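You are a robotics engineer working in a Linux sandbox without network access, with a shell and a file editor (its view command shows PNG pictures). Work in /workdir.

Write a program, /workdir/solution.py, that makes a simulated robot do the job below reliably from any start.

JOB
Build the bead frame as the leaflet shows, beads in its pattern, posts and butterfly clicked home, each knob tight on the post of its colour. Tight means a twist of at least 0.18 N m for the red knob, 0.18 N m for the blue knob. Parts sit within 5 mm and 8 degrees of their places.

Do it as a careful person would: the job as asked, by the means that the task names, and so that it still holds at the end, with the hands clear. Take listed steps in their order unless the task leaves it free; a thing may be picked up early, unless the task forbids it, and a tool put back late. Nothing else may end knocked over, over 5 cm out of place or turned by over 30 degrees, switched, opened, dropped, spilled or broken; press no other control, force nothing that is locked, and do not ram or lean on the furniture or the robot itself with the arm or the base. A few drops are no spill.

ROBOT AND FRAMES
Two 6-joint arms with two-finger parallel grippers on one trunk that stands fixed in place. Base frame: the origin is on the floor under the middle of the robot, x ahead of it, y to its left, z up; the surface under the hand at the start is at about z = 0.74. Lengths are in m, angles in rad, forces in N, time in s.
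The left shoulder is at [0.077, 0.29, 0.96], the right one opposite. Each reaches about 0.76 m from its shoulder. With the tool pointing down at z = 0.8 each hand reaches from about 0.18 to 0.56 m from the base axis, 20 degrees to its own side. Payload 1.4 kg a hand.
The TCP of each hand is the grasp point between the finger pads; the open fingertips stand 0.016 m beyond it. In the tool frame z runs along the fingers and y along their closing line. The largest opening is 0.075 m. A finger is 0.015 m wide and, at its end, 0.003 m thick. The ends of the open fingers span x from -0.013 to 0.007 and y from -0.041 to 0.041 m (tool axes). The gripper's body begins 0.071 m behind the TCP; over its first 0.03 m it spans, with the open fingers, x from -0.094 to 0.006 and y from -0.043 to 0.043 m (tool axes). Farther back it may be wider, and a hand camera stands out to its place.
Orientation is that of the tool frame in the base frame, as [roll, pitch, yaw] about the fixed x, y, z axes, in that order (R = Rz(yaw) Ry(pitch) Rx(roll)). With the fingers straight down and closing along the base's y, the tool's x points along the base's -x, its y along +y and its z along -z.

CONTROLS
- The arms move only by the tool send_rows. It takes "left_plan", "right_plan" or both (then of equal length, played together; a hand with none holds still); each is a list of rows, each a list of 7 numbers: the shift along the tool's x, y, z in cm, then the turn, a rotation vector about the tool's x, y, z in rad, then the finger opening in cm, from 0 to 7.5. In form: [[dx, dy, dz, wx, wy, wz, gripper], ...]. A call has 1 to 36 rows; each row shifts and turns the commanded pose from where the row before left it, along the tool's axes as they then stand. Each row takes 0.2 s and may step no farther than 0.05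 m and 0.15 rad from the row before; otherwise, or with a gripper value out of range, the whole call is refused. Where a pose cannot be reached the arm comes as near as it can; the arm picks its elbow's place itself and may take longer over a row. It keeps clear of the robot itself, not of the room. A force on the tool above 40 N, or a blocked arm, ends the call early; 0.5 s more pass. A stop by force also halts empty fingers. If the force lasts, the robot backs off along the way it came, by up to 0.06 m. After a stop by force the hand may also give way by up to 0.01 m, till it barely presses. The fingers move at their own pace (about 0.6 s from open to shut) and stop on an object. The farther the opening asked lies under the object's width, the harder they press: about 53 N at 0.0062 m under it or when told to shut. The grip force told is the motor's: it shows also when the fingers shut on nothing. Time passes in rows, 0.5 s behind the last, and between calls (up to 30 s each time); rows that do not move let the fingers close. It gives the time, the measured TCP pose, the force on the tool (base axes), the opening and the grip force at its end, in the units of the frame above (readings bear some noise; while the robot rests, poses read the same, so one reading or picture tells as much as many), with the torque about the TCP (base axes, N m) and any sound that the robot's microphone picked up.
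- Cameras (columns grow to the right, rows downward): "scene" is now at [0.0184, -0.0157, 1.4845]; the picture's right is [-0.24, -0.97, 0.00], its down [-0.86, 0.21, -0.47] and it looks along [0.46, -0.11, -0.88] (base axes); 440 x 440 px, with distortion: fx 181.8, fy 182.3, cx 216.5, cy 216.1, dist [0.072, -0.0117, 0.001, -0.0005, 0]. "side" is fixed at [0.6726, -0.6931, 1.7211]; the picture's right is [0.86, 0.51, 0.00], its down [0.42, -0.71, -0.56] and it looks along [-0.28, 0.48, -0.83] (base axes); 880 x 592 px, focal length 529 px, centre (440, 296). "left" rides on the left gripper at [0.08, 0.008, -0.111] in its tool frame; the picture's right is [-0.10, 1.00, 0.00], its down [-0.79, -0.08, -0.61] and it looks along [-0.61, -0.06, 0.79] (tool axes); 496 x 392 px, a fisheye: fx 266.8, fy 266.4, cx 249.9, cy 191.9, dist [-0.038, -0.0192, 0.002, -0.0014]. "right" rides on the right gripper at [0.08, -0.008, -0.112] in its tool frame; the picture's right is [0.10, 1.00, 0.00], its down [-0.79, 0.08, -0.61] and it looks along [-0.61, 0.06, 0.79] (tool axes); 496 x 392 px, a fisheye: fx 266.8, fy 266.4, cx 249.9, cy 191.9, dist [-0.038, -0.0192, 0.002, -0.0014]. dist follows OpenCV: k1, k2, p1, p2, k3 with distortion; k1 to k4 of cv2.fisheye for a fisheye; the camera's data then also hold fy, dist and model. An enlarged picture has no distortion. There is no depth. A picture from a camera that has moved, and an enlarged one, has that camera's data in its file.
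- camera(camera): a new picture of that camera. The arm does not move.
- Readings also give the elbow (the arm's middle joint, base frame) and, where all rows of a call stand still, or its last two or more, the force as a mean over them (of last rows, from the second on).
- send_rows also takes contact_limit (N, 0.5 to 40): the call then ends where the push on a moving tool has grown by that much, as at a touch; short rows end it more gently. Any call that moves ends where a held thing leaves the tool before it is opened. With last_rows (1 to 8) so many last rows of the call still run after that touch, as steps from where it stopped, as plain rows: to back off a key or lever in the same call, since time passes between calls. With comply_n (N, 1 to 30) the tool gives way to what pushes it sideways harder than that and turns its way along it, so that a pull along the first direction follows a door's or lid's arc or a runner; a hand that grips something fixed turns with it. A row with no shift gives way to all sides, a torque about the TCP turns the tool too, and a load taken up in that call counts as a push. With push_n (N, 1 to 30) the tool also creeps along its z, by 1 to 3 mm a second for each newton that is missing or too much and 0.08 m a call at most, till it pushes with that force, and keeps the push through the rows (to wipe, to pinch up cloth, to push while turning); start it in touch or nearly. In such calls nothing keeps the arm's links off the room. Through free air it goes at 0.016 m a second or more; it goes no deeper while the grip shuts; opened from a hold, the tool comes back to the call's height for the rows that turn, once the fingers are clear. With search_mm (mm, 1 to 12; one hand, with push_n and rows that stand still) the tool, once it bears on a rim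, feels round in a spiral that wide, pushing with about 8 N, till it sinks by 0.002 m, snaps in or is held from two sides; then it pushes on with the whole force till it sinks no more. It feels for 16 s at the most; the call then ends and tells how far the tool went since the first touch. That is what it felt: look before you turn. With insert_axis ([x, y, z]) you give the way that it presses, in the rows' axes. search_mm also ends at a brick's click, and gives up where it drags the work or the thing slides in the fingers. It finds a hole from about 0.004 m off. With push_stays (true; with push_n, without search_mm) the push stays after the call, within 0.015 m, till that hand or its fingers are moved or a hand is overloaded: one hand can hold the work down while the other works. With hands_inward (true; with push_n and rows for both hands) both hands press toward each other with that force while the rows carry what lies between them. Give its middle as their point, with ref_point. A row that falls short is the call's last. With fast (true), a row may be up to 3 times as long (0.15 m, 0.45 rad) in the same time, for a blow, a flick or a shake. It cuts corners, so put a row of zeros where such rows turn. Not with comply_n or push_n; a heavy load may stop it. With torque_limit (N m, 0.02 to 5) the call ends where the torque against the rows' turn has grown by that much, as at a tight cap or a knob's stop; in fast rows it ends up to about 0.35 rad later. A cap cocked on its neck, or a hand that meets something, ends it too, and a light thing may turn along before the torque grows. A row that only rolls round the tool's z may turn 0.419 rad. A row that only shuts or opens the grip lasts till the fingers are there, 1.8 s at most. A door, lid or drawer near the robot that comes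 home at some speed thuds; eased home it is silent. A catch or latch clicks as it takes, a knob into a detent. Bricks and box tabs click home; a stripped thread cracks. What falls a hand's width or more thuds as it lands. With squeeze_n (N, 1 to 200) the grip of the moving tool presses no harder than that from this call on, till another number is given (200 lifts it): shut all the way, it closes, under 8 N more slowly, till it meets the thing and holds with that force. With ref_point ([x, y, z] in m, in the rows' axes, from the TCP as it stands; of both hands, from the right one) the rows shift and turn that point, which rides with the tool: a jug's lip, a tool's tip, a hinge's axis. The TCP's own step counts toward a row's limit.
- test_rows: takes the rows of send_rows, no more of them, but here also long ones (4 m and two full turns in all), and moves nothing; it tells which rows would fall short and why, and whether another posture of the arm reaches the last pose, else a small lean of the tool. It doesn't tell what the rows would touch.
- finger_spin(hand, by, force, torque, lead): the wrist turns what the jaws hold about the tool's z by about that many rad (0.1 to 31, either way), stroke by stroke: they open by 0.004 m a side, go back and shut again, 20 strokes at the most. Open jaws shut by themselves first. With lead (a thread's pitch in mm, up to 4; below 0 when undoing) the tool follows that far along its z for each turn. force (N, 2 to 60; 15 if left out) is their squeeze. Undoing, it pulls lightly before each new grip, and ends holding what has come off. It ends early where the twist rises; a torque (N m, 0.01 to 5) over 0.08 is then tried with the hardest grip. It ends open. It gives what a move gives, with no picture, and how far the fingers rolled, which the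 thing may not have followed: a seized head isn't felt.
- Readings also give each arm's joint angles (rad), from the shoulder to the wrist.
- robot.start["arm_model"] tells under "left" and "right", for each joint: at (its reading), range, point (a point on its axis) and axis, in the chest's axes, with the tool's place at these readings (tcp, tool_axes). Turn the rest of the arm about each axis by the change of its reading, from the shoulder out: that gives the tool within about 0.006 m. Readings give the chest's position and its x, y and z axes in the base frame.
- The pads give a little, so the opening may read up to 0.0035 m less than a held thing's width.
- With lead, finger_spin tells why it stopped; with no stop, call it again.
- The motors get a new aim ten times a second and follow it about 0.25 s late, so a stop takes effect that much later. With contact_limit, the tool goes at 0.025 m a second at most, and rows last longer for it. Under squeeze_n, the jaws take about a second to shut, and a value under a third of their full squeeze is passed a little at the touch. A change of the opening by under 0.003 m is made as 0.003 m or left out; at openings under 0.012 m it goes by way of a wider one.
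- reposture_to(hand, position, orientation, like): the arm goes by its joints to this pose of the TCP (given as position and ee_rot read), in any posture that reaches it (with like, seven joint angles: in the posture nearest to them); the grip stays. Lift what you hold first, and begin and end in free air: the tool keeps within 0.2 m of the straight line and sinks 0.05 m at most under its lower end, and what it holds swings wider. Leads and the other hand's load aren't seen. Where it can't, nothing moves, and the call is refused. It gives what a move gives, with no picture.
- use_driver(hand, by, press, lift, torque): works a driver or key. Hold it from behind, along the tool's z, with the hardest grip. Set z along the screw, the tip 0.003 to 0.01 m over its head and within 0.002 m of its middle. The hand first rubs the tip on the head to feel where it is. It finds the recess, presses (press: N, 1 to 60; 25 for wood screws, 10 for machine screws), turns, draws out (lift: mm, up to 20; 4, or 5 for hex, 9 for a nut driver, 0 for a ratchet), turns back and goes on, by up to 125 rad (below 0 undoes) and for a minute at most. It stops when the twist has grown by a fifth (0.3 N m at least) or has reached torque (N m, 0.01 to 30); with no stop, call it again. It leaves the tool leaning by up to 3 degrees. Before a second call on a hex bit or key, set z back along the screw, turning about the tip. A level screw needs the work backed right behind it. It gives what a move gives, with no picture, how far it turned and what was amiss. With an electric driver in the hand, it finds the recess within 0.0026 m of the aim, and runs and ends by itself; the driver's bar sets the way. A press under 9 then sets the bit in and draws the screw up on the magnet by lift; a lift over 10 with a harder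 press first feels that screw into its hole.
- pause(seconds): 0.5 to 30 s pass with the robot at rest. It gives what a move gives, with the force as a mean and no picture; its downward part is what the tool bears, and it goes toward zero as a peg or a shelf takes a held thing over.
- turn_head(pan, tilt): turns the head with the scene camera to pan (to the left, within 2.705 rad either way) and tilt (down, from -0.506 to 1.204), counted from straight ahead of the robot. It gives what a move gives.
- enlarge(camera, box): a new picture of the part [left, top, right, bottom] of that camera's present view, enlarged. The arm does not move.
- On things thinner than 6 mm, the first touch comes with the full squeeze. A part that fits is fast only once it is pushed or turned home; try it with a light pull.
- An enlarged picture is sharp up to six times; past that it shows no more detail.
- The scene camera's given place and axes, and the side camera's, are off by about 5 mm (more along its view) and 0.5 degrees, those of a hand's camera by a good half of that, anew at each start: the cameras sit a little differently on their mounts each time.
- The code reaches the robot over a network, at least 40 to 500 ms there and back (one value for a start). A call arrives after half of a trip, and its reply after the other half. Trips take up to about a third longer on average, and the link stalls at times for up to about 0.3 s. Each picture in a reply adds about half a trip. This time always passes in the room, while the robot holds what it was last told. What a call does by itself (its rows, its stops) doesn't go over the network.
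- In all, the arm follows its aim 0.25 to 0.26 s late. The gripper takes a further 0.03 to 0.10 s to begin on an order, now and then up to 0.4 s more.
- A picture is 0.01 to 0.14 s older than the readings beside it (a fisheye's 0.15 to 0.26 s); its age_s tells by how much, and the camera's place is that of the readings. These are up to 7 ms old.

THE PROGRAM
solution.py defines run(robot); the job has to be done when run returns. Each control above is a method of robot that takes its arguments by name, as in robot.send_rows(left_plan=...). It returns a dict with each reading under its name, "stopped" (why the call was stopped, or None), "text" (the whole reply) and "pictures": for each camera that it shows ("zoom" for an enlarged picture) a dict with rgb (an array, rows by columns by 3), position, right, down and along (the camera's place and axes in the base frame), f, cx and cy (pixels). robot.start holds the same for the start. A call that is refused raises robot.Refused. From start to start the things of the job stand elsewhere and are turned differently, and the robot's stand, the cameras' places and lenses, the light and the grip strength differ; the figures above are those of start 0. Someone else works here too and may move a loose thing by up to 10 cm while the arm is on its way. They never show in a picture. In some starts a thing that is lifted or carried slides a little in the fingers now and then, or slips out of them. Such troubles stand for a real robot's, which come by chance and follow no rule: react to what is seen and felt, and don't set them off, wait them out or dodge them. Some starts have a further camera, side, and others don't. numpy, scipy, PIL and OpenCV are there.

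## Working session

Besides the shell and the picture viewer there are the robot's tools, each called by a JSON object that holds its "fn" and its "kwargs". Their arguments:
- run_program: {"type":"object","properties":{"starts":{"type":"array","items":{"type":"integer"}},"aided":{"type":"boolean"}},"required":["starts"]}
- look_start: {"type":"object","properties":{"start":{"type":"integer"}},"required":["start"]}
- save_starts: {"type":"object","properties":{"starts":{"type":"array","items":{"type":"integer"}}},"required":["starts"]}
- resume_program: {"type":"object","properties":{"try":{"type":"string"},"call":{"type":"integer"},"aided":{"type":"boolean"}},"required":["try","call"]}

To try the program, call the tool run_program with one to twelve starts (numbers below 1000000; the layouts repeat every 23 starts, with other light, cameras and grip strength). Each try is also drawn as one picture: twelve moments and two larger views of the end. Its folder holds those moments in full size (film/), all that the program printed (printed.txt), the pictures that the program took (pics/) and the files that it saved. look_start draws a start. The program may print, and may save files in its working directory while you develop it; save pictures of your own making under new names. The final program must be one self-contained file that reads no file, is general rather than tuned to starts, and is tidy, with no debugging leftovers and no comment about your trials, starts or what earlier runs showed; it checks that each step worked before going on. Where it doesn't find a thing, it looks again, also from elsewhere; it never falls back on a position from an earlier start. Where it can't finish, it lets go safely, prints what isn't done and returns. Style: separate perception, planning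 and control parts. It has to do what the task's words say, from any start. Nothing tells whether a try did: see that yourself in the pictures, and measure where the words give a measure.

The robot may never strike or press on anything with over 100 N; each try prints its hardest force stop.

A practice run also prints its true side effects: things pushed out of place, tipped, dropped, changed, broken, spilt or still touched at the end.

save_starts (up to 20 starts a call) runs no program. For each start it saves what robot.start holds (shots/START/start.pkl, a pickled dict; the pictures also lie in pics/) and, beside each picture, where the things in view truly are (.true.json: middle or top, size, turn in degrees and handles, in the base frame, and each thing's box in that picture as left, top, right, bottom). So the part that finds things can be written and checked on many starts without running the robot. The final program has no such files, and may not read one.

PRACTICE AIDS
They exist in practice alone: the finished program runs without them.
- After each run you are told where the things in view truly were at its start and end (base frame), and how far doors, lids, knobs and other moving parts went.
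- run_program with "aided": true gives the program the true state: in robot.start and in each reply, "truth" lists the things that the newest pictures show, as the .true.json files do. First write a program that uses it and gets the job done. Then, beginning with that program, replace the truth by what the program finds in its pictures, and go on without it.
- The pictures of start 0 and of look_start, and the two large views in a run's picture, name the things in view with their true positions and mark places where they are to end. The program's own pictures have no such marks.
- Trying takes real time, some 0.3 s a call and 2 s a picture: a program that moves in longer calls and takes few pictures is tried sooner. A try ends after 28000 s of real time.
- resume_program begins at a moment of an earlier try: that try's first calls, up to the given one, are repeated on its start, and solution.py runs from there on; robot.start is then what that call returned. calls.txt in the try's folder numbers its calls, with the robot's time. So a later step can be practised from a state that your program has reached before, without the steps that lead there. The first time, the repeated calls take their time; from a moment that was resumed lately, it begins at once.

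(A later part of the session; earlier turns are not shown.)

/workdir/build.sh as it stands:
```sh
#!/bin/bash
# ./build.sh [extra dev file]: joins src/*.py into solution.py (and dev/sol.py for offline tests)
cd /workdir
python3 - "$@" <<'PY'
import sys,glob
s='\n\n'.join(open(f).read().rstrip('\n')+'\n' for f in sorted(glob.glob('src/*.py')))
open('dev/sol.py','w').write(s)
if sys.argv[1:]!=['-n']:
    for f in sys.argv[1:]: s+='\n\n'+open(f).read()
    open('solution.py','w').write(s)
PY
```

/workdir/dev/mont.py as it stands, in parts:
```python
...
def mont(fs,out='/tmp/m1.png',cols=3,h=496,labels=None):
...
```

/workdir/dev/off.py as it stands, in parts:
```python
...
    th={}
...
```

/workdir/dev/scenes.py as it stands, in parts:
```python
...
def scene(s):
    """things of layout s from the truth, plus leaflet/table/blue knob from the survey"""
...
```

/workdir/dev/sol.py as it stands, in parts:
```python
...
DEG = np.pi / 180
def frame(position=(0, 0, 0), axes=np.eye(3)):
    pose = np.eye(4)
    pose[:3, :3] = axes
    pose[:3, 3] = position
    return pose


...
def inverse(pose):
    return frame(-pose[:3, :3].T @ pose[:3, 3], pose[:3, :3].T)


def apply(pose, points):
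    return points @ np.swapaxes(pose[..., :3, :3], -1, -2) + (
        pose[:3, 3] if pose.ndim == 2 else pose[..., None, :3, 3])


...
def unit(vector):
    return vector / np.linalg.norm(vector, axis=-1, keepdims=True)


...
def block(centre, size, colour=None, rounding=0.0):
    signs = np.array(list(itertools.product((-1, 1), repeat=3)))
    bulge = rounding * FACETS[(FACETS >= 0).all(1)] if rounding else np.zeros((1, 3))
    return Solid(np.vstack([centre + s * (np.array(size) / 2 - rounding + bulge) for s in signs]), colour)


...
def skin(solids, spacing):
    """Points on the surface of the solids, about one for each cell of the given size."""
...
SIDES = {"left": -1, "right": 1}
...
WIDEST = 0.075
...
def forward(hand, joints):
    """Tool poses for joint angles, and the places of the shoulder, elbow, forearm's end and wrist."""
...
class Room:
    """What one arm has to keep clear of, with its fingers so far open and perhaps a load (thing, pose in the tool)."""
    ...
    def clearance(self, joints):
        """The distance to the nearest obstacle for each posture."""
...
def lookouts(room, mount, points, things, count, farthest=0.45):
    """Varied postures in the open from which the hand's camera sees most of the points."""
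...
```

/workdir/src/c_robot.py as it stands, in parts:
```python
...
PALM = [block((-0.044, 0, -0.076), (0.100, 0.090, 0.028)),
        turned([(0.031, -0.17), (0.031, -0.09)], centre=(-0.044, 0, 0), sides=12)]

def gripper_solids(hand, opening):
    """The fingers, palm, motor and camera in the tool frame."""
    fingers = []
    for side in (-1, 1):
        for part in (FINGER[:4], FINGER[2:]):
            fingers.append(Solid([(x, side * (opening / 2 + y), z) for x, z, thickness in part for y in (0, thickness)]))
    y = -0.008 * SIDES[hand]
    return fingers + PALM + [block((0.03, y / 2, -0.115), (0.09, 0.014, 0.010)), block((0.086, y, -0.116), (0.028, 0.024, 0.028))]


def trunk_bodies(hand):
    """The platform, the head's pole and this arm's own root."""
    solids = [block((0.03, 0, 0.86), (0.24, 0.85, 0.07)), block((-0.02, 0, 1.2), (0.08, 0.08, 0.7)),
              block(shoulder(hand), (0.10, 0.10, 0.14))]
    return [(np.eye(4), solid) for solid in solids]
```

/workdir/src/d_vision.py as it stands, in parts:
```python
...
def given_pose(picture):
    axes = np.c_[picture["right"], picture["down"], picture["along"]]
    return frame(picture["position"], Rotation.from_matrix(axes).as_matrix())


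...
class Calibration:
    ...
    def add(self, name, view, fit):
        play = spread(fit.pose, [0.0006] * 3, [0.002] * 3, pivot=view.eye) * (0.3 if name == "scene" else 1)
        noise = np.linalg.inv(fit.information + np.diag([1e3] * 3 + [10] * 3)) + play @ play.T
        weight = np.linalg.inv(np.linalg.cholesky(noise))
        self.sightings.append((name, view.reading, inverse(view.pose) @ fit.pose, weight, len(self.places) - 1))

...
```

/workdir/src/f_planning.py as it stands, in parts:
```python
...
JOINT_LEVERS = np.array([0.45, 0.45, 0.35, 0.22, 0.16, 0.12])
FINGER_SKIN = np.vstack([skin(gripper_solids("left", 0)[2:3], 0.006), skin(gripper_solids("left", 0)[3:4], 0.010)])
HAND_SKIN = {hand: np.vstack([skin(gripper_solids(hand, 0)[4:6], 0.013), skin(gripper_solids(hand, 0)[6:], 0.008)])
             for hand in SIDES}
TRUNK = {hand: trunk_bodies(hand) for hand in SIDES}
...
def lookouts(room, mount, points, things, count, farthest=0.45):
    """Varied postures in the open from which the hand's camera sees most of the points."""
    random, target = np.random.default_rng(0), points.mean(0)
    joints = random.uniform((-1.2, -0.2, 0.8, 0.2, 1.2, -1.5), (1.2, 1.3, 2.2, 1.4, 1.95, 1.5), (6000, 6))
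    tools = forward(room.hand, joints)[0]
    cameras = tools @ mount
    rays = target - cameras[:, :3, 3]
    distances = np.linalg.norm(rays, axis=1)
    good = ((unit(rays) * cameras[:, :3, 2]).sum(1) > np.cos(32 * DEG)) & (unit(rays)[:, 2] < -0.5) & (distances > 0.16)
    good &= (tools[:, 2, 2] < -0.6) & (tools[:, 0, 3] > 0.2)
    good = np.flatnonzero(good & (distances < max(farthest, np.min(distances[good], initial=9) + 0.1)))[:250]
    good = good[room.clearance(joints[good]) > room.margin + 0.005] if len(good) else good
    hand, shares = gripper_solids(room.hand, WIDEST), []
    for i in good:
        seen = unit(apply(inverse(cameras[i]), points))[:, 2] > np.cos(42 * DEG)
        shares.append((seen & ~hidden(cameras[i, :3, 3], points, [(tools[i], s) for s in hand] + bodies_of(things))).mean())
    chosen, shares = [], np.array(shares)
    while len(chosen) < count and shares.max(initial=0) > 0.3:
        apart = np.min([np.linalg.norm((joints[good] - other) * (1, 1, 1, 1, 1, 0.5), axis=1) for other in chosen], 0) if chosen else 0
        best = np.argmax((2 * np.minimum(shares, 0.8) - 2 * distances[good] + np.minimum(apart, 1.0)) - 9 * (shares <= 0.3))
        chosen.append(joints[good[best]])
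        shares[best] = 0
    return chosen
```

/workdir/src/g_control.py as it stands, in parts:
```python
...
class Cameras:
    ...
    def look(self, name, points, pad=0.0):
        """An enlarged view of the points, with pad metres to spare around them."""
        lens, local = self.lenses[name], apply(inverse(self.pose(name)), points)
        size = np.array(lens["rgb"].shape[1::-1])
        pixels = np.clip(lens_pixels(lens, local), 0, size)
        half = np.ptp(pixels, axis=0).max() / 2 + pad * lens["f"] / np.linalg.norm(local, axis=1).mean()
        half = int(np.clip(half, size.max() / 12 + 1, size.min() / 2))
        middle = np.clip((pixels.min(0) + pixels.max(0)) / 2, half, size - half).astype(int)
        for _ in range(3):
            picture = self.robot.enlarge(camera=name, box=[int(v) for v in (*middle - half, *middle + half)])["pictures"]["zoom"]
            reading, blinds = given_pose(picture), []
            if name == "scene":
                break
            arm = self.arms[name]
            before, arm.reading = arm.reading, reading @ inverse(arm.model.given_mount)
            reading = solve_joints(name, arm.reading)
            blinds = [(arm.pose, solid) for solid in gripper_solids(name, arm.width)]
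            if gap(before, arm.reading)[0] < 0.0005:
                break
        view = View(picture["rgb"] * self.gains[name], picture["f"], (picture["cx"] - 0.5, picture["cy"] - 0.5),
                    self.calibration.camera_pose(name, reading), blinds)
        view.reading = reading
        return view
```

```bash
cd /workdir && cat dev/hooks.py dev/exp1.py dev/off.py dev/t4.py dev/scenes.py dev/dry.py dev/mont.py; ls runs/012_start0 runs/012_start0/*/ | head -80; cat runs/012_start0/log.txt
```

```text
# ---------------- dev hooks (not part of the final program) ----------------
import pickle, time, traceback, base64, zlib
from PIL import Image
np.set_printoptions(precision=4, suppress=True, linewidth=200)
LOGF = open('log.txt', 'w'); CALLS = [0, 0.0]; VIEWS = []
def log(*a):
    LOGF.write(f'[{CALLS[0]} {CALLS[1]:.0f}s] ' + ' '.join(str(x) for x in a) + '\n'); LOGF.flush()
def mm(d): return '(' + ' '.join(f'{v*1000:.1f}' for v in d[:3]) + ' | ' + ' '.join(f'{v/DEG:.1f}' for v in d[3:]) + ')'
class Spy:
    def __init__(s, r): s.__dict__['r'] = r
    def __getattr__(s, n):
        f = getattr(s.r, n)
        if n in ('start', 'Refused'): return f
        def g(**k):
            r = f(**k); CALLS[0] += 1; CALLS[1] = r.get('t', CALLS[1])
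            if 'truth' in r: s.__dict__['truth'] = r['truth']
            extra = [l for l in r['text'].split('\n') if l and not l.startswith(('left', 'right', 't:', 'chest', 'head'))]
            opts = {a: b for a, b in k.items() if not a.endswith('_plan') and a != 'insert_axis'}
            if n not in ('enlarge', 'camera', 'turn_head') and (extra or opts or r['stopped']):
                h = k.get('hand') or ('left' if 'left_plan' in k else 'right')
                log('  call', n, h, opts, 'F', r.get(h + '_ft_force'), 'w', r.get(h + '_width'), ' / '.join(extra)[:420])
            return r
        return g
_fit = fit_outline; QUIET = [False]
def overlay(view, solids, poses):
    im = np.ascontiguousarray(np.clip(view.rgb, 0, 255).astype(np.uint8))
    for pose, col in poses:
        for s in solids:
            if view.local(apply(pose, s.corners))[:, 2].min() > 0.01:
                cv2.polylines(im, [np.round(np.clip(view.silhouette(pose, s), -3000, 3000) * 8).astype(np.int32)], True, col, 1, cv2.LINE_AA, 3)
    return im
def kind_of(solids):
    return next((k for k, s in SHAPES.items() if solids[0] is s.solids[0]), '?')
def fit_outline(views, solids, pose, doubt, others=(), reach=6.0, start=None):
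    f = _fit(views, solids, pose, doubt, others, reach, start)
    if views[0].reading is not None:
        k = kind_of(solids)
        log('  fit', k, mm(difference(f.pose, pose)), f'sup {f.support:.2f} n {f.seen}')
        Image.fromarray(overlay(views[0], solids, [(pose, (255, 0, 255)), (f.pose, (0, 255, 255))])).save(f'f{CALLS[0]:04d}_{k.replace(" ", "")}.jpg', quality=88)
    return f
def keep(view, tag, **k):
    VIEWS.append(dict(tag=tag, rgb=np.clip(view.raw, 0, 255).astype(np.uint8), focal=view.focal, middle=view.middle, pose=view.pose, **k))
    pickle.dump(VIEWS, open('views.pkl', 'wb'))
_vinit = View.__init__
def vinit(s, rgb, *a, **k): _vinit(s, rgb, *a, **k); s.raw = rgb
View.__init__ = vinit
def traced(cls, *names):
    for n in names:
        def wrap(f, n=n):
            def g(s, *a, **k):
                log(n, *[getattr(x, 'kind', getattr(x, 'hand', '')) for x in a]); return f(s, *a, **k)
            return g
        setattr(cls, n, wrap(getattr(cls, n)))
def run(robot):
    w = Workshop(Spy(robot))
    try:
        t0=time.process_time()
        w.first_look(); log('things', [(t.kind, t.pose[:2, 3].round(3).tolist()) for t in w.things], w.pattern, time.process_time()-t0)
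        w.calibrate(6)
        c = w.cameras.calibration
        for h in SIDES: log(h, np.degrees(c.models[h].errors[:6]).round(2), (c.models[h].errors[6:] * 1000).round(1))
        log('head', mm(c.head_error), 'base', c.places, 'rms', np.sqrt((c.misses[:6 * len(c.sightings)].reshape(-1, 6) ** 2).mean(1)).round(1), time.process_time()-t0)
        w.margin = 0.025
        top = w.view_from_above(); w.things = find_kit(top, w.things[:1], w.table); w.base = w.loose('base')[0]
        log('things', [(t.kind, t.pose[:2, 3].round(4).tolist()) for t in w.things])
        for kind, h, n in (('ball', 'left', 2), ('cube', 'left', 2), ('drum', 'left', 2), ('red knob', 'right', 3), ('butterfly', 'right', 3), ('red post', 'right', 2), ('rail', 'right', 2)):
            arm = w.arms[h]; t = min(w.loose(kind), key=lambda t: abs(reaches(t.centre)[list(SIDES).index(h)] - 0.4))
            for q in lookouts(w.room(arm), arm.model.mount, apply(t.pose, t.shape.skin[::5]), w.others(t), n, 0.25):
                w.travel(arm, q); v = w.cameras.look(h, corners_of(t), 0.008)
                doubt = lying_doubt(t.pose, t.shape, 0.004, 0.1); oth = bodies_of(w.others(t))
                f = fit_outline([v], t.shape.solids, t.pose, doubt, oth, 10.0, rough_match(v, t.shape.solids, t.pose, doubt, oth)); keep(v, kind, thing=f.pose)
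        v = w.cameras.look(h, apply(arm.pose, box_corners((-0.03, -0.05, -0.03), (0.006, 0.05, 0.016))), 0.005)
        Image.fromarray(overlay(v, [s for p, s in v.blinds], [(arm.pose, (0, 255, 255))])).save('grip.jpg')
    except Exception:
        log(traceback.format_exc()); print(traceback.format_exc()[-600:])
import os;os.environ['OMP_NUM_THREADS']='1';os.environ['OPENBLAS_NUM_THREADS']='1'
from sol import *
import pickle,time,json,glob,sys
from mont import mont
np.set_printoptions(precision=4,suppress=True,linewidth=200)
def mkview(p,wb): return View(p['rgb']*wb,p['f'],(p['cx']-.5,p['cy']-.5),given_pose(p))
def load(s):
    d=glob.glob(f'/workdir/runs/0[01][91]_start{s}')[0]
    L=pickle.load(open(d+'/log.pkl','rb'))
    st=L[-1]['pics']['scene'] if L[-1]['tag']=='start' else pickle.load(open(f'/workdir/shots/{s}/start.pkl','rb'))['pictures']['scene']
    wb=white_balance('scene',st)
    return [mkview(e['pic'],wb) for e in L if e['tag']=='survey'],[mkview(e['pic'],wb) for e in L if e['tag']=='leaf'],L[0]['pic'],wb
def truth(s):
    th={}
    for f in glob.glob(f'/workdir/shots/{s%23}/pics/*.true.json'):
        for t in json.load(open(f))['things']: th[(t['name'],tuple(t['centre']))]=t
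    return list(th.values())
def draw(view,things,k=1):
    im=np.ascontiguousarray(np.clip(view.rgb,0,255).astype(np.uint8))
    if k!=1: im=cv2.resize(im,None,fx=k,fy=k)
    for t in things:
        for b in (t.bodies() if isinstance(t,Thing) else [t]):
            cv2.polylines(im,[np.round(((np.clip(view.silhouette(*b),-3000,3000)+.5)*k-.5)*8).astype(np.int32)],True,(0,255,255),1,cv2.LINE_AA,3)
    return im
from off import *
ims=[];stats={}
for s in map(int,sys.argv[1:]):
    sv,lv,full,wb=load(s);t0=time.time()
    top=top_view(sv);table=find_table(top)
    axes=LOOKING_DOWN@turn(X*50*DEG)[:3,:3]
    lf=stitch(lv,axes,1000,(700,350),(1200,650))
    pose,m=find_leaflet(lf);pat,pose=read_pattern(lf,pose)
    known=find_kit(top,[Thing('leaflet',pose)],table);out=''
    for kind,n in KIT.items():
        f=[t for t in known if t.kind==kind]
        out+=f' {kind[:5]}:'+','.join(f'{t.merit*100:.0f}'+('' if lean(t.pose)<.2 else 'L') for t in f)+'?'*(n-len(f))
    print(s,table.ravel().round(2)[[0,1,3]],pose[:2,3].round(2),round(heading(pose)/DEG),round(m,2),pat and ' '.join(''.join(k[0] for k in l) for l in pat),round(read_pattern.margin[0],2),out,round(time.time()-t0))
    if '?' in out or not pat: ims.append(draw(top,known)[150:,100:1350])
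    pickle.dump(([(t.kind,t.pose) for t in known],table,pat),open(f'/tmp/scene{s%23}.pkl','wb'))
    for t in known[1:]:
        for sol in t.shape.solids:
            if not sol.colour: continue
            bl=np.random.default_rng(0).dirichlet(np.full(8,.6),300)@sol.bounds;P=apply(t.pose,bl[sol.distance(bl)<-0.002])
            P=P[~hidden(top.eye,P,[b for b in bodies_of(known) if b[1] is not sol or b[0] is not t.pose],0.002)]
            if len(P)>5:
                x,y=chroma(sample(top.rgb,top.pixels(P)));stats.setdefault((t.kind,sol.colour),[]).append(np.c_[(np.degrees(np.arctan2(y,x))+40)%360-40,np.hypot(x,y)])
for k,v in stats.items():
    v=np.vstack(v);print(k,np.percentile(v[:,0],[2,10,50,90,98]).round(),np.percentile(v[:,1],[2,10,50,90,98]).round(2))
if ims: mont(ims[:6],cols=2,h=450)
from off import *
NAMES={'frame base':'base','wooden rod':'rod','ball bead':'ball','cube bead':'cube','drum bead':'drum','top rail':'rail','red post':'red post','red knob':'red knob'}
def scene(s):
    """things of layout s from the truth, plus leaflet/table/blue knob from the survey"""
    found,table,pat=pickle.load(open(f'/tmp/scene{s}.pkl','rb'))
    T=[Thing(k,p) for k,p in found if k in('leaflet','blue knob')]
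    for t in truth(s):
        T.append(Thing(NAMES[t['name']],flat(*t['centre'][:2],t['yaw']*DEG,t['foot_top_z'][0])))
    rods=[t for t in T if t.kind=='rod']
    if len(rods)==3:
        c=np.mean([r.pose[:3,3] for r in rods],0);d=rods[0].pose[:3,3]-rods[1].pose[:3,3]
        T.append(Thing('stand',flat(c[0],c[1],np.arctan2(d[1],d[0]))))
    for p in [t for t in T if t.kind=='red post']:
        S=flat(*p.pose[:2,3],heading(p.pose))@shift(0.08)
        T+=[Thing('stand',S),Thing('blue post',S@shift(-0.018,0,0.008)),Thing('butterfly',S@shift(0.06,0,STAND_TOP-PEG))]
    for k,n in KIT.items():
        if sum(t.kind==k for t in T)<n:
            T=[t for t in T if t.kind!=k]+[Thing(kk,p) for kk,p in found if kk==k]
    return T,table
from scenes import *
import sol
PAT=[['ball','cube','drum'],['drum','ball','cube'],['cube','drum','ball']]
def desc(p):
    t0=p.thing.pose@p.grasp
    return f"{p.hand[0].upper()}{np.degrees(np.arccos(-t0[2,2])):.0f}"
def dry(s):
    T,table=scene(s);t0=time.time();out=[]
    miss=[k for k,n in KIT.items() if sum(t.kind==k for t in T)<n]
    base=[t for t in T if t.kind=='base'][0]
    oth=lambda t:[o for o in T if o is not t]
    sites=building_sites(base,T,table)
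    if not sites: print(s,'NO SITE');return
    site,way=sites[0];steps=building_steps(PAT)
    out.append(f"site({site[0,3]:.2f},{site[1,3]:.2f},{heading(site)/DEG:.0f})")
    for t in way:
        goal=[st for st in steps if st.kind==t.kind][0].goal(site)
        p=stopover(t,oth(t),table,goal,[Thing('base',site)])
        if not p: out.append('NOCLEAR '+t.kind);continue
        t.pose=p.end;out.append(f'~{t.kind}:{desc(p)}({p.end[0,3]:.2f},{p.end[1,3]:.2f})')
    p=Planner(base,oth(base)).transfer(Goal([site],0.02))
    out.append('base:'+(desc(p) if p else 'FAIL'));base.pose=site
    for st in steps:
        goal=st.goal(site)
        for k in range(3):
            loose=[t for t in T if t.kind==st.kind and t.seat is None]
            if not loose: break
            plans=[(Planner(t,oth(t))) for t in loose];plans=[(pl.transfer(goal),pl) for pl in plans];plans=[x for x in plans if x[0]]
            if plans:
                p,pl=min(plans,key=lambda x:x[0].cost);ab=pl.descent(p.hand,p.grasp,p.width,p.end,goal)[1]
                out.append(f"{st.kind.split()[-1][:4]}:{desc(p)}"+(f'^{ab*100:.0f}' if ab else ''));p.thing.pose=p.end;p.thing.seat=st.seat;break
            for t in sorted(loose,key=lambda t:reaches(t.centre).min()):
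                p=stopover(t,oth(t),table,goal)
                if p: break
            if not p:
                out.append(f'FAIL {st.kind} {t.centre[:2].round(2)} r={reaches(t.centre).min():.3f}');t.pose=goal.poses[0];t.seat=st.seat;break
            t.pose=p.end;out.append(f'~{t.kind}:{desc(p)}({p.end[0,3]:.2f},{p.end[1,3]:.2f})')
    if os.environ.get('V'): print(' '.join(out))
    print(s,miss or '',out[0],'moves',sum(o[0]=='~' for o in out),[o for o in out if 'FAIL' in o or 'NOCL' in o],f'{time.time()-t0:.0f}s',flush=True)
if __name__=='__main__':
    print(len(FINGER_SKIN),len(HAND_SKIN['left']))
    for s in map(int,sys.argv[1:]): dry(s)
import sys
from PIL import Image, ImageDraw
def mont(fs,out='/tmp/m1.png',cols=3,h=496,labels=None):
    ims=[(Image.open(f).convert('RGB') if isinstance(f,str) else Image.fromarray(f)) for f in fs]
    ims=[im.resize((int(im.width*h/im.height),h),Image.LANCZOS) for im in ims]
    rows=[ims[i:i+cols] for i in range(0,len(ims),cols)]
    W=Image.new('RGB',(max(sum(i.width for i in r) for r in rows),h*len(rows)))
    k=0
    for j,r in enumerate(rows):
        x=0
        for im in r:
            W.paste(im,(x,j*h))
            t=labels[k] if labels else (fs[k].split('/')[-1] if isinstance(fs[k],str) else str(k))
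            d=ImageDraw.Draw(W); d.rectangle((x,j*h,x+6*len(t)+4,j*h+12),fill='black'); d.text((x+2,j*h),t,fill='yellow')
            x+=im.width;k+=1
    W.save(out)
if __name__=='__main__':
    mont(sys.argv[3:],cols=int(sys.argv[1]),h=int(sys.argv[2]))
runs/012_start0:
calls.txt
f0017_base.jpg
film
film.png
log.txt
pics
printed.txt
solution.py

runs/012_start0/film/:
00_0s.png
01_6s.png
02_6s.png
03_11s.png
04_11s.png
05_13s.png
06_13s.png
07_18s.png
08_18s.png
09_23s.png
10_23s.png
11_24s.png

runs/012_start0/pics/:
000_left.json
000_left.png
000_right.json
000_right.png
000_scene.json
000_scene.png
000_side.json
000_side.png
006_scene.json
006_scene.png
007_zoom.json
007_zoom.png
008_zoom.json
008_zoom.png
009_zoom.json
009_zoom.png
010_zoom.json
010_zoom.png
011_zoom.json
011_zoom.png
012_zoom.json
012_zoom.png
013_zoom.json
013_zoom.png
014_zoom.json
014_zoom.png
015_zoom.json
015_zoom.png
016_zoom.json
016_zoom.png
018_zoom.json
018_zoom.png
019_zoom.json
019_zoom.png
020_zoom.json
020_zoom.png
[16 12s] things [('leaflet', [0.635, -0.148]), ('base', [0.462, -0.183]), ('rail', [0.241, -0.429]), ('stand', [0.531, 0.118]), ('red post', [0.52, -0.455]), ('blue post', [0.508, -0.516]), ('rod', [0.534, 0.181]), ('rod', [0.529, 0.05]), ('cube', [0.495, 0.268]), ('cube', [0.282, 0.247]), ('cube', [0.313, 0.365]), ('drum', [0.224, 0.032]), ('drum', [0.362, 0.294]), ('drum', [0.473, 0.344]), ('ball', [0.283, -0.103]), ('ball', [0.395, 0.05]), ('ball', [0.62, 0.167]), ('red knob', [0.347, -0.308]), ('stand', [0.506, -0.532]), ('butterfly', [0.496, -0.599]), ('rod', [0.532, 0.12]), ('blue knob', [0.349, -0.452])] [['ball', 'cube', 'drum'], ['drum', 'ball', 'cube'], ['cube', 'drum', 'ball']] 6.915120181
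[17 12s]   fit base (-0.6 -0.0 0.9 | 0.1 0.2 0.1) sup 0.99 n 267
[17 12s] left [0. 0. 0. 0. 0. 0.] [2. 3. 5. 0. 0. 0. 0. 0. 0.]
[17 12s] right [0. 0. 0. 0. 0. 0.] [2. 3. 5. 0. 0. 0. 0. 0. 0.]
[17 12s] Traceback (most recent call last):
  File "solution.py", line 1701, in run
    log('head', mm(c.head_error), 'base', c.places, 'rms', np.sqrt((c.misses[:6 * len(c.sightings)].reshape(-1, 6) ** 2).mean(1)).round(1), time.process_time()-t0)
                                                                    ^^^^^^^^
AttributeError: 'Calibration' object has no attribute 'misses'
```

View /workdir/start0/pics/000_side.png

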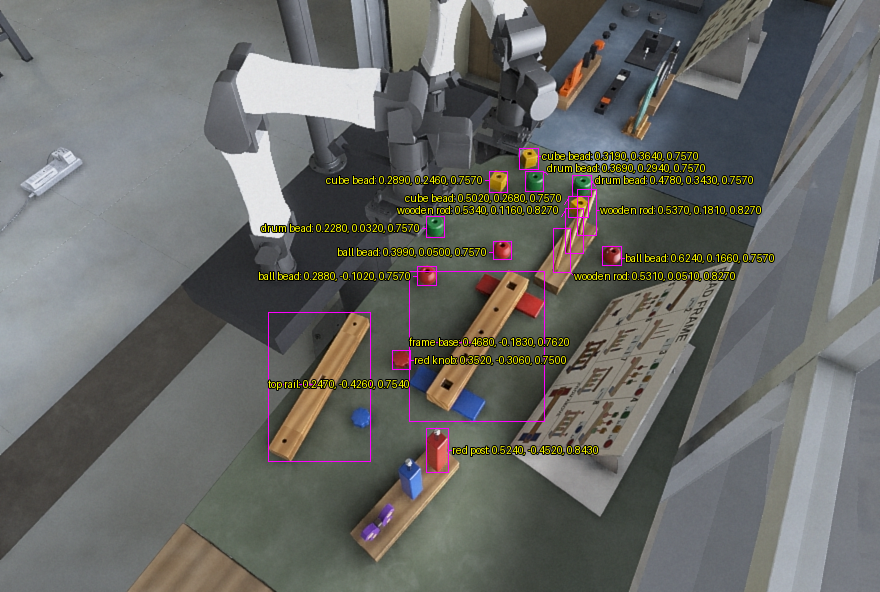

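```bash
cd /workdir && ./build.sh -n && cd dev && cat > t7.py <<'E'
from scenes import *
T,table=scene(0)
base=[t for t in T if t.kind=='base'][0]
st=pickle.load(open('/workdir/shots/0/start.pkl','rb'))
for hand in SIDES:
    rd=frame(st[hand+"_position"], Rotation.from_euler("xyz", st[hand + "_ee_rot"]).as_matrix())
    mount=inverse(rd)@given_pose(st['pictures'][hand])
    print(mount)
    room=Room(hand,T,WIDEST,None,0.035)
    points=apply(base.pose, base.shape.skin[::25]);print(len(points))
    random, target = np.random.default_rng(0), points.mean(0)
    joints = random.uniform((-1.2, -0.2, 0.8, 0.2, 1.2, -1.5), (1.2, 1.3, 2.2, 1.4, 1.95, 1.5), (6000, 6))
    tools = forward(room.hand, joints)[0]
    cameras = tools @ mount
    rays = target - cameras[:, :3, 3]
    distances = np.linalg.norm(rays, axis=1)
    good = ((unit(rays) * cameras[:, :3, 2]).sum(1) > np.cos(32 * DEG)) ;print(good.sum())
    good&= (unit(rays)[:, 2] < -0.5) & (distances > 0.16);print(good.sum())
    good &= (tools[:, 2, 2] < -0.6) & (tools[:, 0, 3] > 0.2);print(good.sum())
    good = np.flatnonzero(good & (distances < max(.45, np.min(distances[good], initial=9) + 0.1)))[:250]
    print(len(good));c=room.clearance(joints[good]);print(np.sort(c).round(3)[::10])
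    print(len(lookouts(room,mount,points,[t for t in T if t is not base],6)))
E
python3 t7.py
```

```text
[[-0.0987 -0.7867 -0.6094  0.0806]
 [ 0.9951 -0.0776 -0.061   0.0081]
 [ 0.0008 -0.6124  0.7905 -0.112 ]
 [ 0.      0.      0.      1.    ]]
62
643
418
375
157
[-0.007  0.017  0.03   0.04   0.047  0.047  0.047  0.047  0.047  0.047  0.047  0.047  0.047  0.047  0.047  0.047]
0
[[ 0.0983 -0.7876 -0.6083  0.0793]
 [ 0.9952  0.0777  0.0603 -0.0081]
 [-0.0002 -0.6113  0.7914 -0.1119]
 [ 0.      0.      0.      1.    ]]
62
589
467
452
250
[-0.026 -0.006  0.007  0.015  0.021  0.026  0.035  0.045  0.047  0.047  0.047  0.047  0.047  0.047  0.047  0.047  0.047  0.047  0.047  0.047  0.047  0.047  0.047  0.047  0.047]
0
```

```bash
cd /workdir && python3 - <<'E'
import re
p='src/c_robot.py';s=open(p).read()
s=s.replace('''def gripper_solids(hand, opening):
    """The fingers, palm, motor and camera in the tool frame."""''','''def gripper_solids(opening):
    """The fingers, the palm and the motor in the tool frame."""''')
s=s.replace('''    y = -0.008 * SIDES[hand]
    return fingers + PALM + [block((0.03, y / 2, -0.115), (0.09, 0.014, 0.010)), block((0.086, y, -0.116), (0.028, 0.024, 0.028))]
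''','''    return fingers + PALM


def camera_solids(hand):
    """The hand's camera and its bracket in the tool frame."""
    y = -0.008 * SIDES[hand]
    return [block((0.03, y / 2, -0.115), (0.09, 0.014, 0.010)), block((0.086, y, -0.116), (0.028, 0.024, 0.028))]
''')
open(p,'w').write(s)
p='src/f_planning.py';s=open(p).read()
s=s.replace('''FINGER_SKIN = np.vstack([skin(gripper_solids("left", 0)[2:3], 0.006), skin(gripper_solids("left", 0)[3:4], 0.010)])
HAND_SKIN = {hand: np.vstack([skin(gripper_solids(hand, 0)[4:6], 0.013), skin(gripper_solids(hand, 0)[6:], 0.008)])
             for hand in SIDES}''','''FINGER_SKIN = np.vstack([skin(gripper_solids(0)[2:3], 0.006), skin(gripper_solids(0)[3:4], 0.010)])
HAND_SKIN = {hand: np.vstack([skin(PALM, 0.013), skin(camera_solids(hand), 0.008)]) for hand in SIDES}''')
s=s.replace("gripper_solids(room.hand, WIDEST)","gripper_solids(WIDEST)")
open(p,'w').write(s)
p='src/g_control.py';s=open(p).read()
s=s.replace("gripper_solids(name, arm.width)","gripper_solids(arm.width)")
open(p,'w').write(s)
E
./build.sh dev/hooks.py dev/exp1.py && cd dev && python3 t7.py | grep -v '\['
```

```text
62
643
418
375
157
6
62
589
467
452
250
6
```

{"fn": "run_program", "kwargs": {"starts": [0]}}

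```text
start 0: the program ran to its end; ended at 181 s after 107 calls; force stops 0; side effects: none; picture: runs/013_start0/film.png
truly, at the start (base frame, m): frame base middle [0.468, -0.183, 0.762], turned -91.0 degrees; wooden rod middle [0.537, 0.181, 0.827], turned 177.0 degrees; wooden rod middle [0.534, 0.116, 0.827], turned 177.0 degrees; wooden rod middle [0.531, 0.051, 0.827], turned 177.0 degrees; ball bead middle [0.288, -0.102, 0.757], turned -140.0 degrees; ball bead middle [0.399, 0.05, 0.757], turned -10.0 degrees; ball bead middle [0.624, 0.166, 0.757], turned -168.0 degrees; cube bead middle [0.289, 0.246, 0.757], turned -87.0 degrees; cube bead middle [0.319, 0.364, 0.757], turned 53.0 degrees; cube bead middle [0.502, 0.268, 0.757], turned -24.0 degrees; drum bead middle [0.478, 0.343, 0.757], turned -124.0 degrees; drum bead middle [0.228, 0.032, 0.757], turned 132.0 degrees; drum bead middle [0.369, 0.294, 0.757], turned 169.0 degrees; top rail middle [0.247, -0.426, 0.754], turned -82.0 degrees; red post middle [0.524, -0.452, 0.843], turned -101.0 degrees; red knob middle [0.352, -0.306, 0.75], turned 63.0 degrees
truly, at the end (base frame, m): frame base middle [0.468, -0.183, 0.762], turned -91.0 degrees; wooden rod middle [0.537, 0.181, 0.827], turned 177.0 degrees; wooden rod middle [0.534, 0.116, 0.827], turned 177.0 degrees; wooden rod middle [0.531, 0.051, 0.827], turned 177.0 degrees; ball bead middle [0.288, -0.102, 0.757], turned -140.0 degrees; ball bead middle [0.399, 0.05, 0.757], turned -10.0 degrees; ball bead middle [0.624, 0.166, 0.757], turned -168.0 degrees; cube bead middle [0.289, 0.246, 0.757], turned -87.0 degrees; cube bead middle [0.319, 0.364, 0.757], turned 53.0 degrees; cube bead middle [0.502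, 0.268, 0.757], turned -24.0 degrees; drum bead middle [0.478, 0.343, 0.757], turned -124.0 degrees; drum bead middle [0.228, 0.032, 0.757], turned 132.0 degrees; drum bead middle [0.369, 0.294, 0.757], turned 169.0 degrees; top rail middle [0.247, -0.426, 0.754], turned -82.0 degrees; red post middle [0.524, -0.452, 0.843], turned -101.0 degrees; red knob middle [0.352, -0.306, 0.75], turned 63.0 degrees
```

```bash
cd /workdir/runs/013_start0 && cut -c1-700 log.txt | grep -v things; ls *.jpg | tr '\n' ' '; python3 ../../dev/mont.py 5 320 f00*_base.jpg
```

```text
[17 12s]   fit base (-0.6 0.0 0.8 | 0.0 0.2 0.0) sup 0.99 n 267
[20 31s]   fit base (-5.4 15.8 -33.3 | 3.9 2.1 -1.6) sup 0.92 n 163
[23 34s]   fit base (1.7 -1.4 -1.9 | -0.6 -0.1 -0.7) sup 0.87 n 201
[25 37s]   fit base (1.4 0.3 1.6 | 0.5 -0.1 -0.0) sup 0.90 n 183
[27 40s]   fit base (3.2 -0.6 1.6 | -0.0 0.1 0.2) sup 0.93 n 119
[30 44s]   fit base (0.9 0.3 -0.1 | -0.0 0.2 0.2) sup 0.95 n 248
[33 48s]   fit base (-0.2 -2.2 1.9 | -0.1 0.1 -0.2) sup 0.93 n 210
[37 61s]   fit base (-16.1 10.6 -9.6 | 1.7 2.2 -0.5) sup 0.89 n 121
[40 65s]   fit base (2.0 -1.9 -1.3 | 0.2 0.1 0.4) sup 0.90 n 115
[42 70s]   fit base (-0.4 0.1 -2.1 | -0.4 1.6 0.1) sup 0.72 n 148
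[45 74s]   fit base (-0.8 0.3 0.4 | 0.3 0.1 0.3) sup 0.84 n 114
[48 78s]   fit base (2.1 0.8 -1.1 | 0.3 -0.5 0.3) sup 0.88 n 126
[50 82s]   fit base (-0.9 -0.8 0.2 | -0.0 -0.2 0.1) sup 0.99 n 207
[50 82s] left [-0.04 -1.59  0.75 -2.6  -0.99  1.62] [ 1.2  1.8  5.7  2.6 -1.2 -2.4  2.4 -3.9 -0.3]
[50 82s] right [ 0.24 -1.1  -0.48 -0.96  2.11  0.37] [ 1.5  3.2  9.5  1.9  1.2 -1.6  3.5 -1.6 -0.3]
[50 82s] head (6.5 -3.8 -3.9 | 0.3 -0.3 -0.4) base [array([ 0.4708, -0.1862, -1.5919])] rms [0.2 0.4 1.3 0.7 0.4 0.6 0.6 0.6 0.9 1.4 0.6 0.8 0.3] 17.790605499
[62 104s]   fit ball (-0.8 -0.4 1.4 | -0.0 0.0 -0.2) sup 0.97 n 160
[65 109s]   fit ball (-2.9 -1.3 2.8 | -0.1 -0.5 3.4) sup 0.96 n 104
[68 115s]   fit cube (-0.4 -1.6 -4.2 | -0.2 -0.4 -0.8) sup 0.68 n 179
[71 119s]   fit cube (-1.2 -1.0 -3.2 | 0.1 -0.0 -0.8) sup 0.97 n 180
[74 121s]   fit drum (-2.1 -4.5 -0.3 | -0.2 1.2 -0.9) sup 1.00 n 178
[76 128s]   fit drum (-1.7 -5.3 -3.0 | 0.6 -0.5 -0.7) sup 0.90 n 144
[80 137s]   fit red knob (0.6 -3.2 3.8 | -0.1 -0.1 5.6) sup 0.47 n 158
[82 141s]   fit red knob (1.5 3.6 4.0 | 0.0 -0.2 -1.5) sup 0.66 n 143
[85 144s]   fit red knob (3.0 -3.6 -0.3 | -0.0 -0.1 2.3) sup 0.43 n 131
[87 149s]   fit butterfly (1.2 4.1 1.9 | -0.7 0.1 -1.6) sup 0.48 n 162
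[90 154s]   fit butterfly (0.2 -2.9 6.9 | -0.8 0.6 0.2) sup 0.63 n 164
[93 160s]   fit butterfly (-2.7 2.9 5.2 | -2.0 0.5 -5.9) sup 0.69 n 136
[97 165s]   fit red post (-1.3 -0.2 1.9 | -0.2 -0.3 1.0) sup 0.83 n 138
[100 173s]   fit red post (-0.8 -3.0 1.3 | -0.2 0.3 0.7) sup 0.96 n 141
[103 176s]   fit rail (2.7 -2.6 2.1 | -0.8 -0.2 0.1) sup 1.00 n 186
[106 180s]   fit rail (1.5 -5.3 0.9 | -0.5 0.3 -0.3) sup 0.97 n 132
f0017_base.jpg f0020_base.jpg f0023_base.jpg f0025_base.jpg f0027_base.jpg f0030_base.jpg f0033_base.jpg f0037_base.jpg f0040_base.jpg f0042_base.jpg f0045_base.jpg f0048_base.jpg f0050_base.jpg f0062_ball.jpg f0065_ball.jpg f0068_cube.jpg f0071_cube.jpg f0074_drum.jpg f0076_drum.jpg f0080_redknob.jpg f0082_redknob.jpg f0085_redknob.jpg f0087_butterfly.jpg f0090_butterfly.jpg f0093_butterfly.jpg f0097_redpost.jpg f0100_redpost.jpg f0103_rail.jpg f0106_rail.jpg grip.jpg 
```

View /tmp/m1.png

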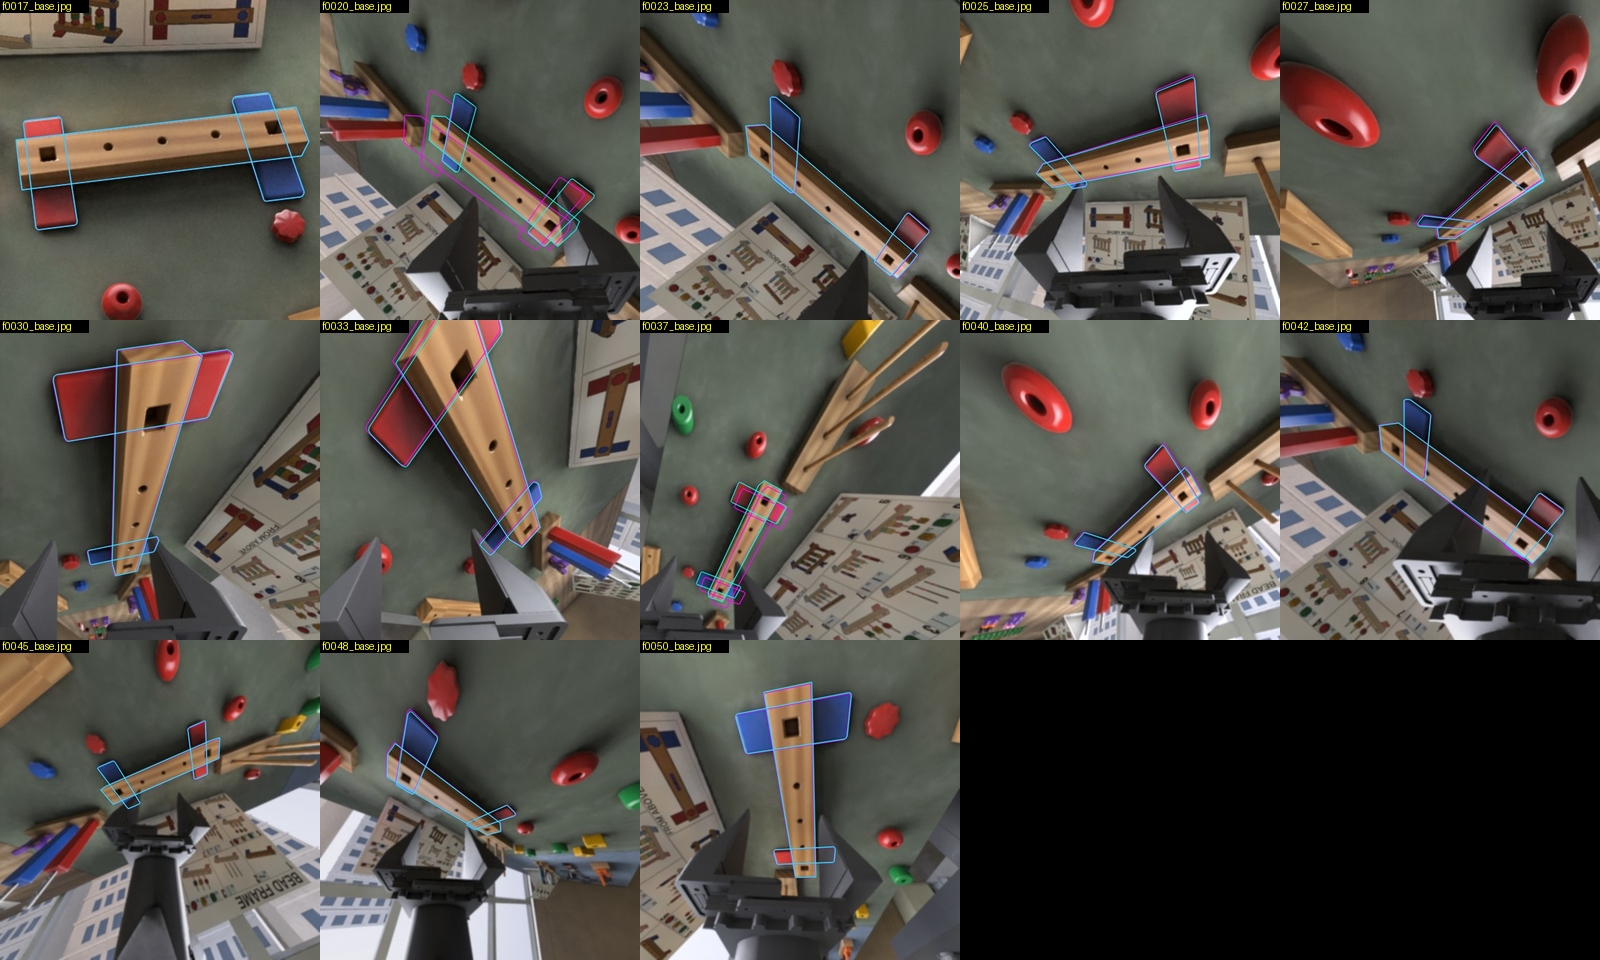

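```bash
cd /workdir/runs/013_start0 && python3 ../../dev/mont.py 4 400 f0062* f0065* f0068* f0071* f0074* f0076* f008* f009[03]* 
```

```text
(no output)
```

View /tmp/m1.png

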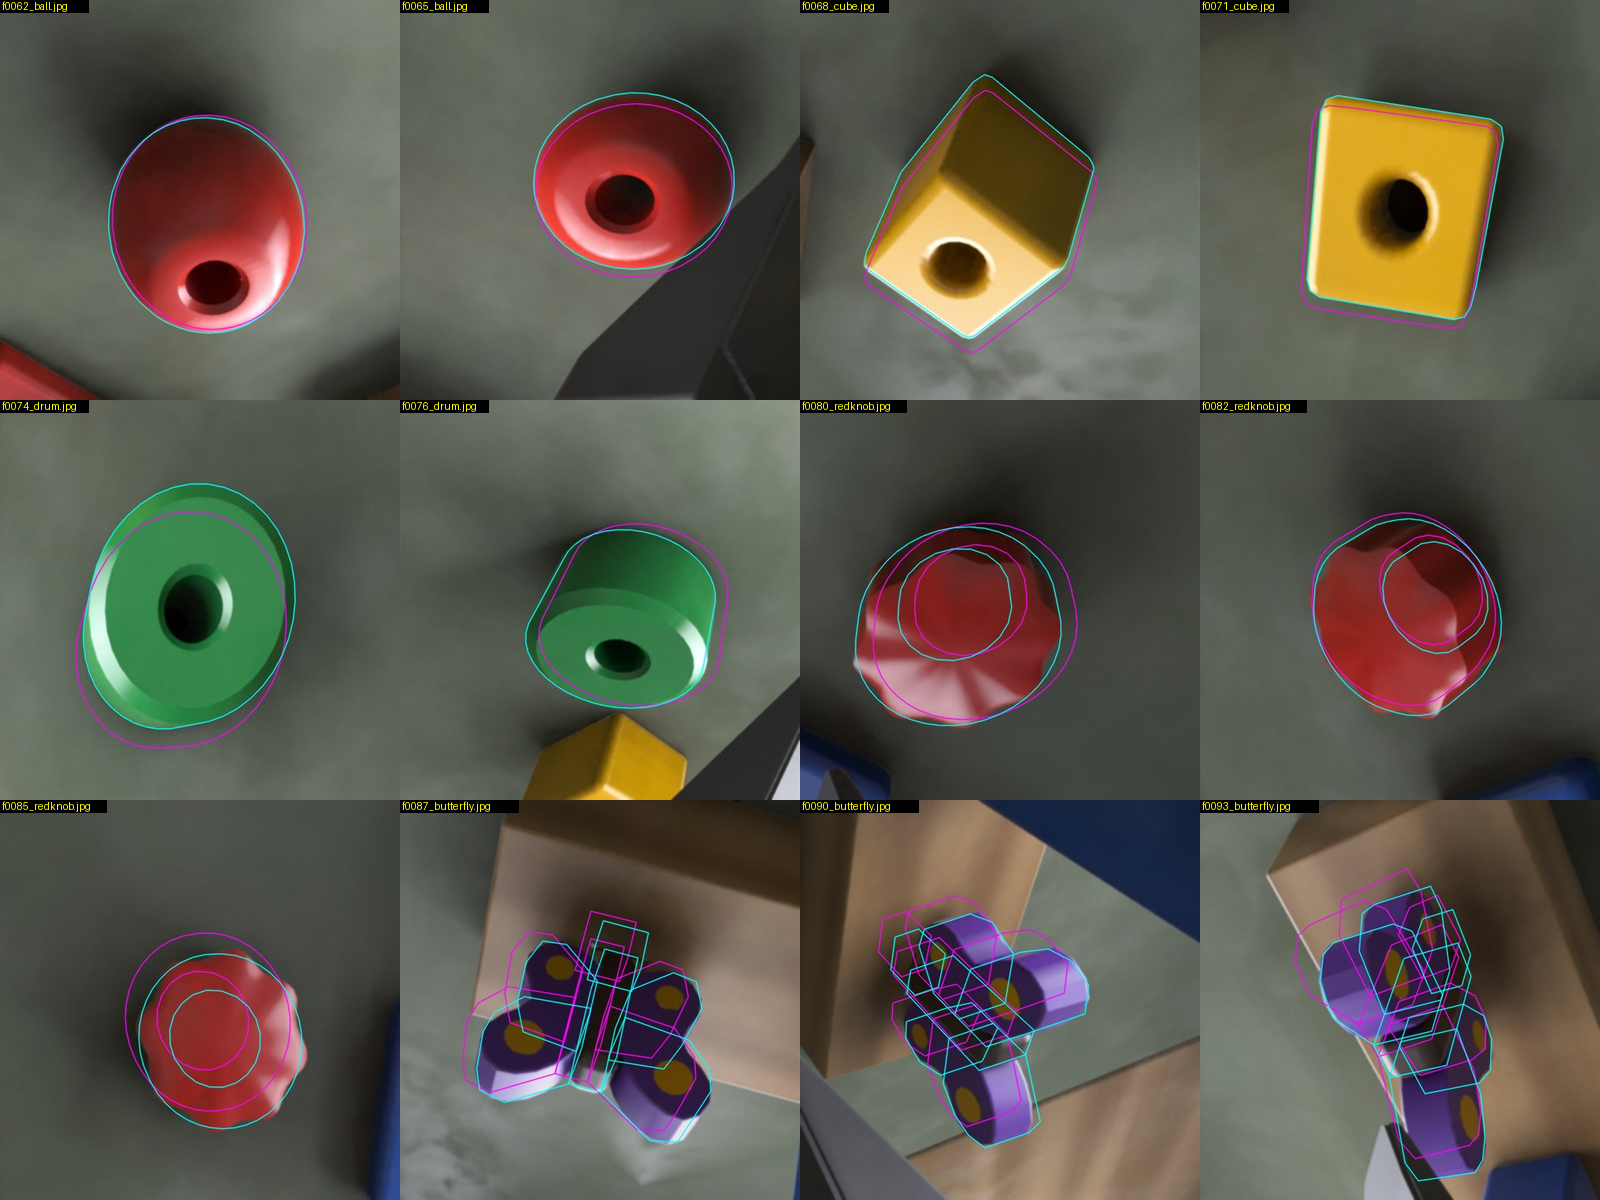

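```bash
cd /workdir/dev && python3 - <<'E'
from off import *
seen=set()
for t in truth(0)+truth(3):
    if t['name'] not in seen: seen.add(t['name']);print({k:v for k,v in t.items() if k not in('box',)})
V=pickle.load(open('../runs/013_start0/views.pkl','rb'))
def br(im): return np.clip(255*(im/255.)**.7,0,255).astype(np.uint8)
mont([br(v['rgb']) for v in V if v['tag'] in('red knob','butterfly')]+['../runs/013_start0/grip.jpg']+glob.glob('../runs/013_start0/*redpost.jpg'),cols=3,h=480)
E
```

```text
{'name': 'frame base', 'centre': [0.468, -0.183, 0.762], 'size': [0.34, 0.15, 0.044], 'yaw': -91.0, 'tilt': 0, 'foot_top_z': [0.74, 0.784]}
{'name': 'wooden rod', 'centre': [0.537, 0.181, 0.827], 'size': [0.01, 0.01, 0.162], 'yaw': 177.0, 'tilt': 0, 'foot_top_z': [0.746, 0.908]}
{'name': 'ball bead', 'centre': [0.288, -0.102, 0.757], 'size': [0.043, 0.043, 0.035], 'yaw': -140.0, 'tilt': 0, 'foot_top_z': [0.74, 0.775]}
{'name': 'cube bead', 'centre': [0.289, 0.246, 0.757], 'size': [0.035, 0.035, 0.035], 'yaw': -87.0, 'tilt': 0, 'foot_top_z': [0.74, 0.775]}
{'name': 'drum bead', 'centre': [0.478, 0.343, 0.757], 'size': [0.042, 0.042, 0.035], 'yaw': -124.0, 'tilt': 0, 'foot_top_z': [0.74, 0.775]}
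{'name': 'top rail', 'centre': [0.247, -0.426, 0.754], 'size': [0.316, 0.04, 0.028], 'yaw': -82.0, 'tilt': 0, 'foot_top_z': [0.74, 0.768]}
{'name': 'red post', 'centre': [0.524, -0.452, 0.843], 'size': [0.026, 0.026, 0.189], 'yaw': -101.0, 'tilt': 0, 'foot_top_z': [0.749, 0.938]}
{'name': 'red knob', 'centre': [0.352, -0.306, 0.75], 'size': [0.035, 0.035, 0.021], 'yaw': 63.0, 'tilt': 0, 'foot_top_z': [0.74, 0.761]}
```

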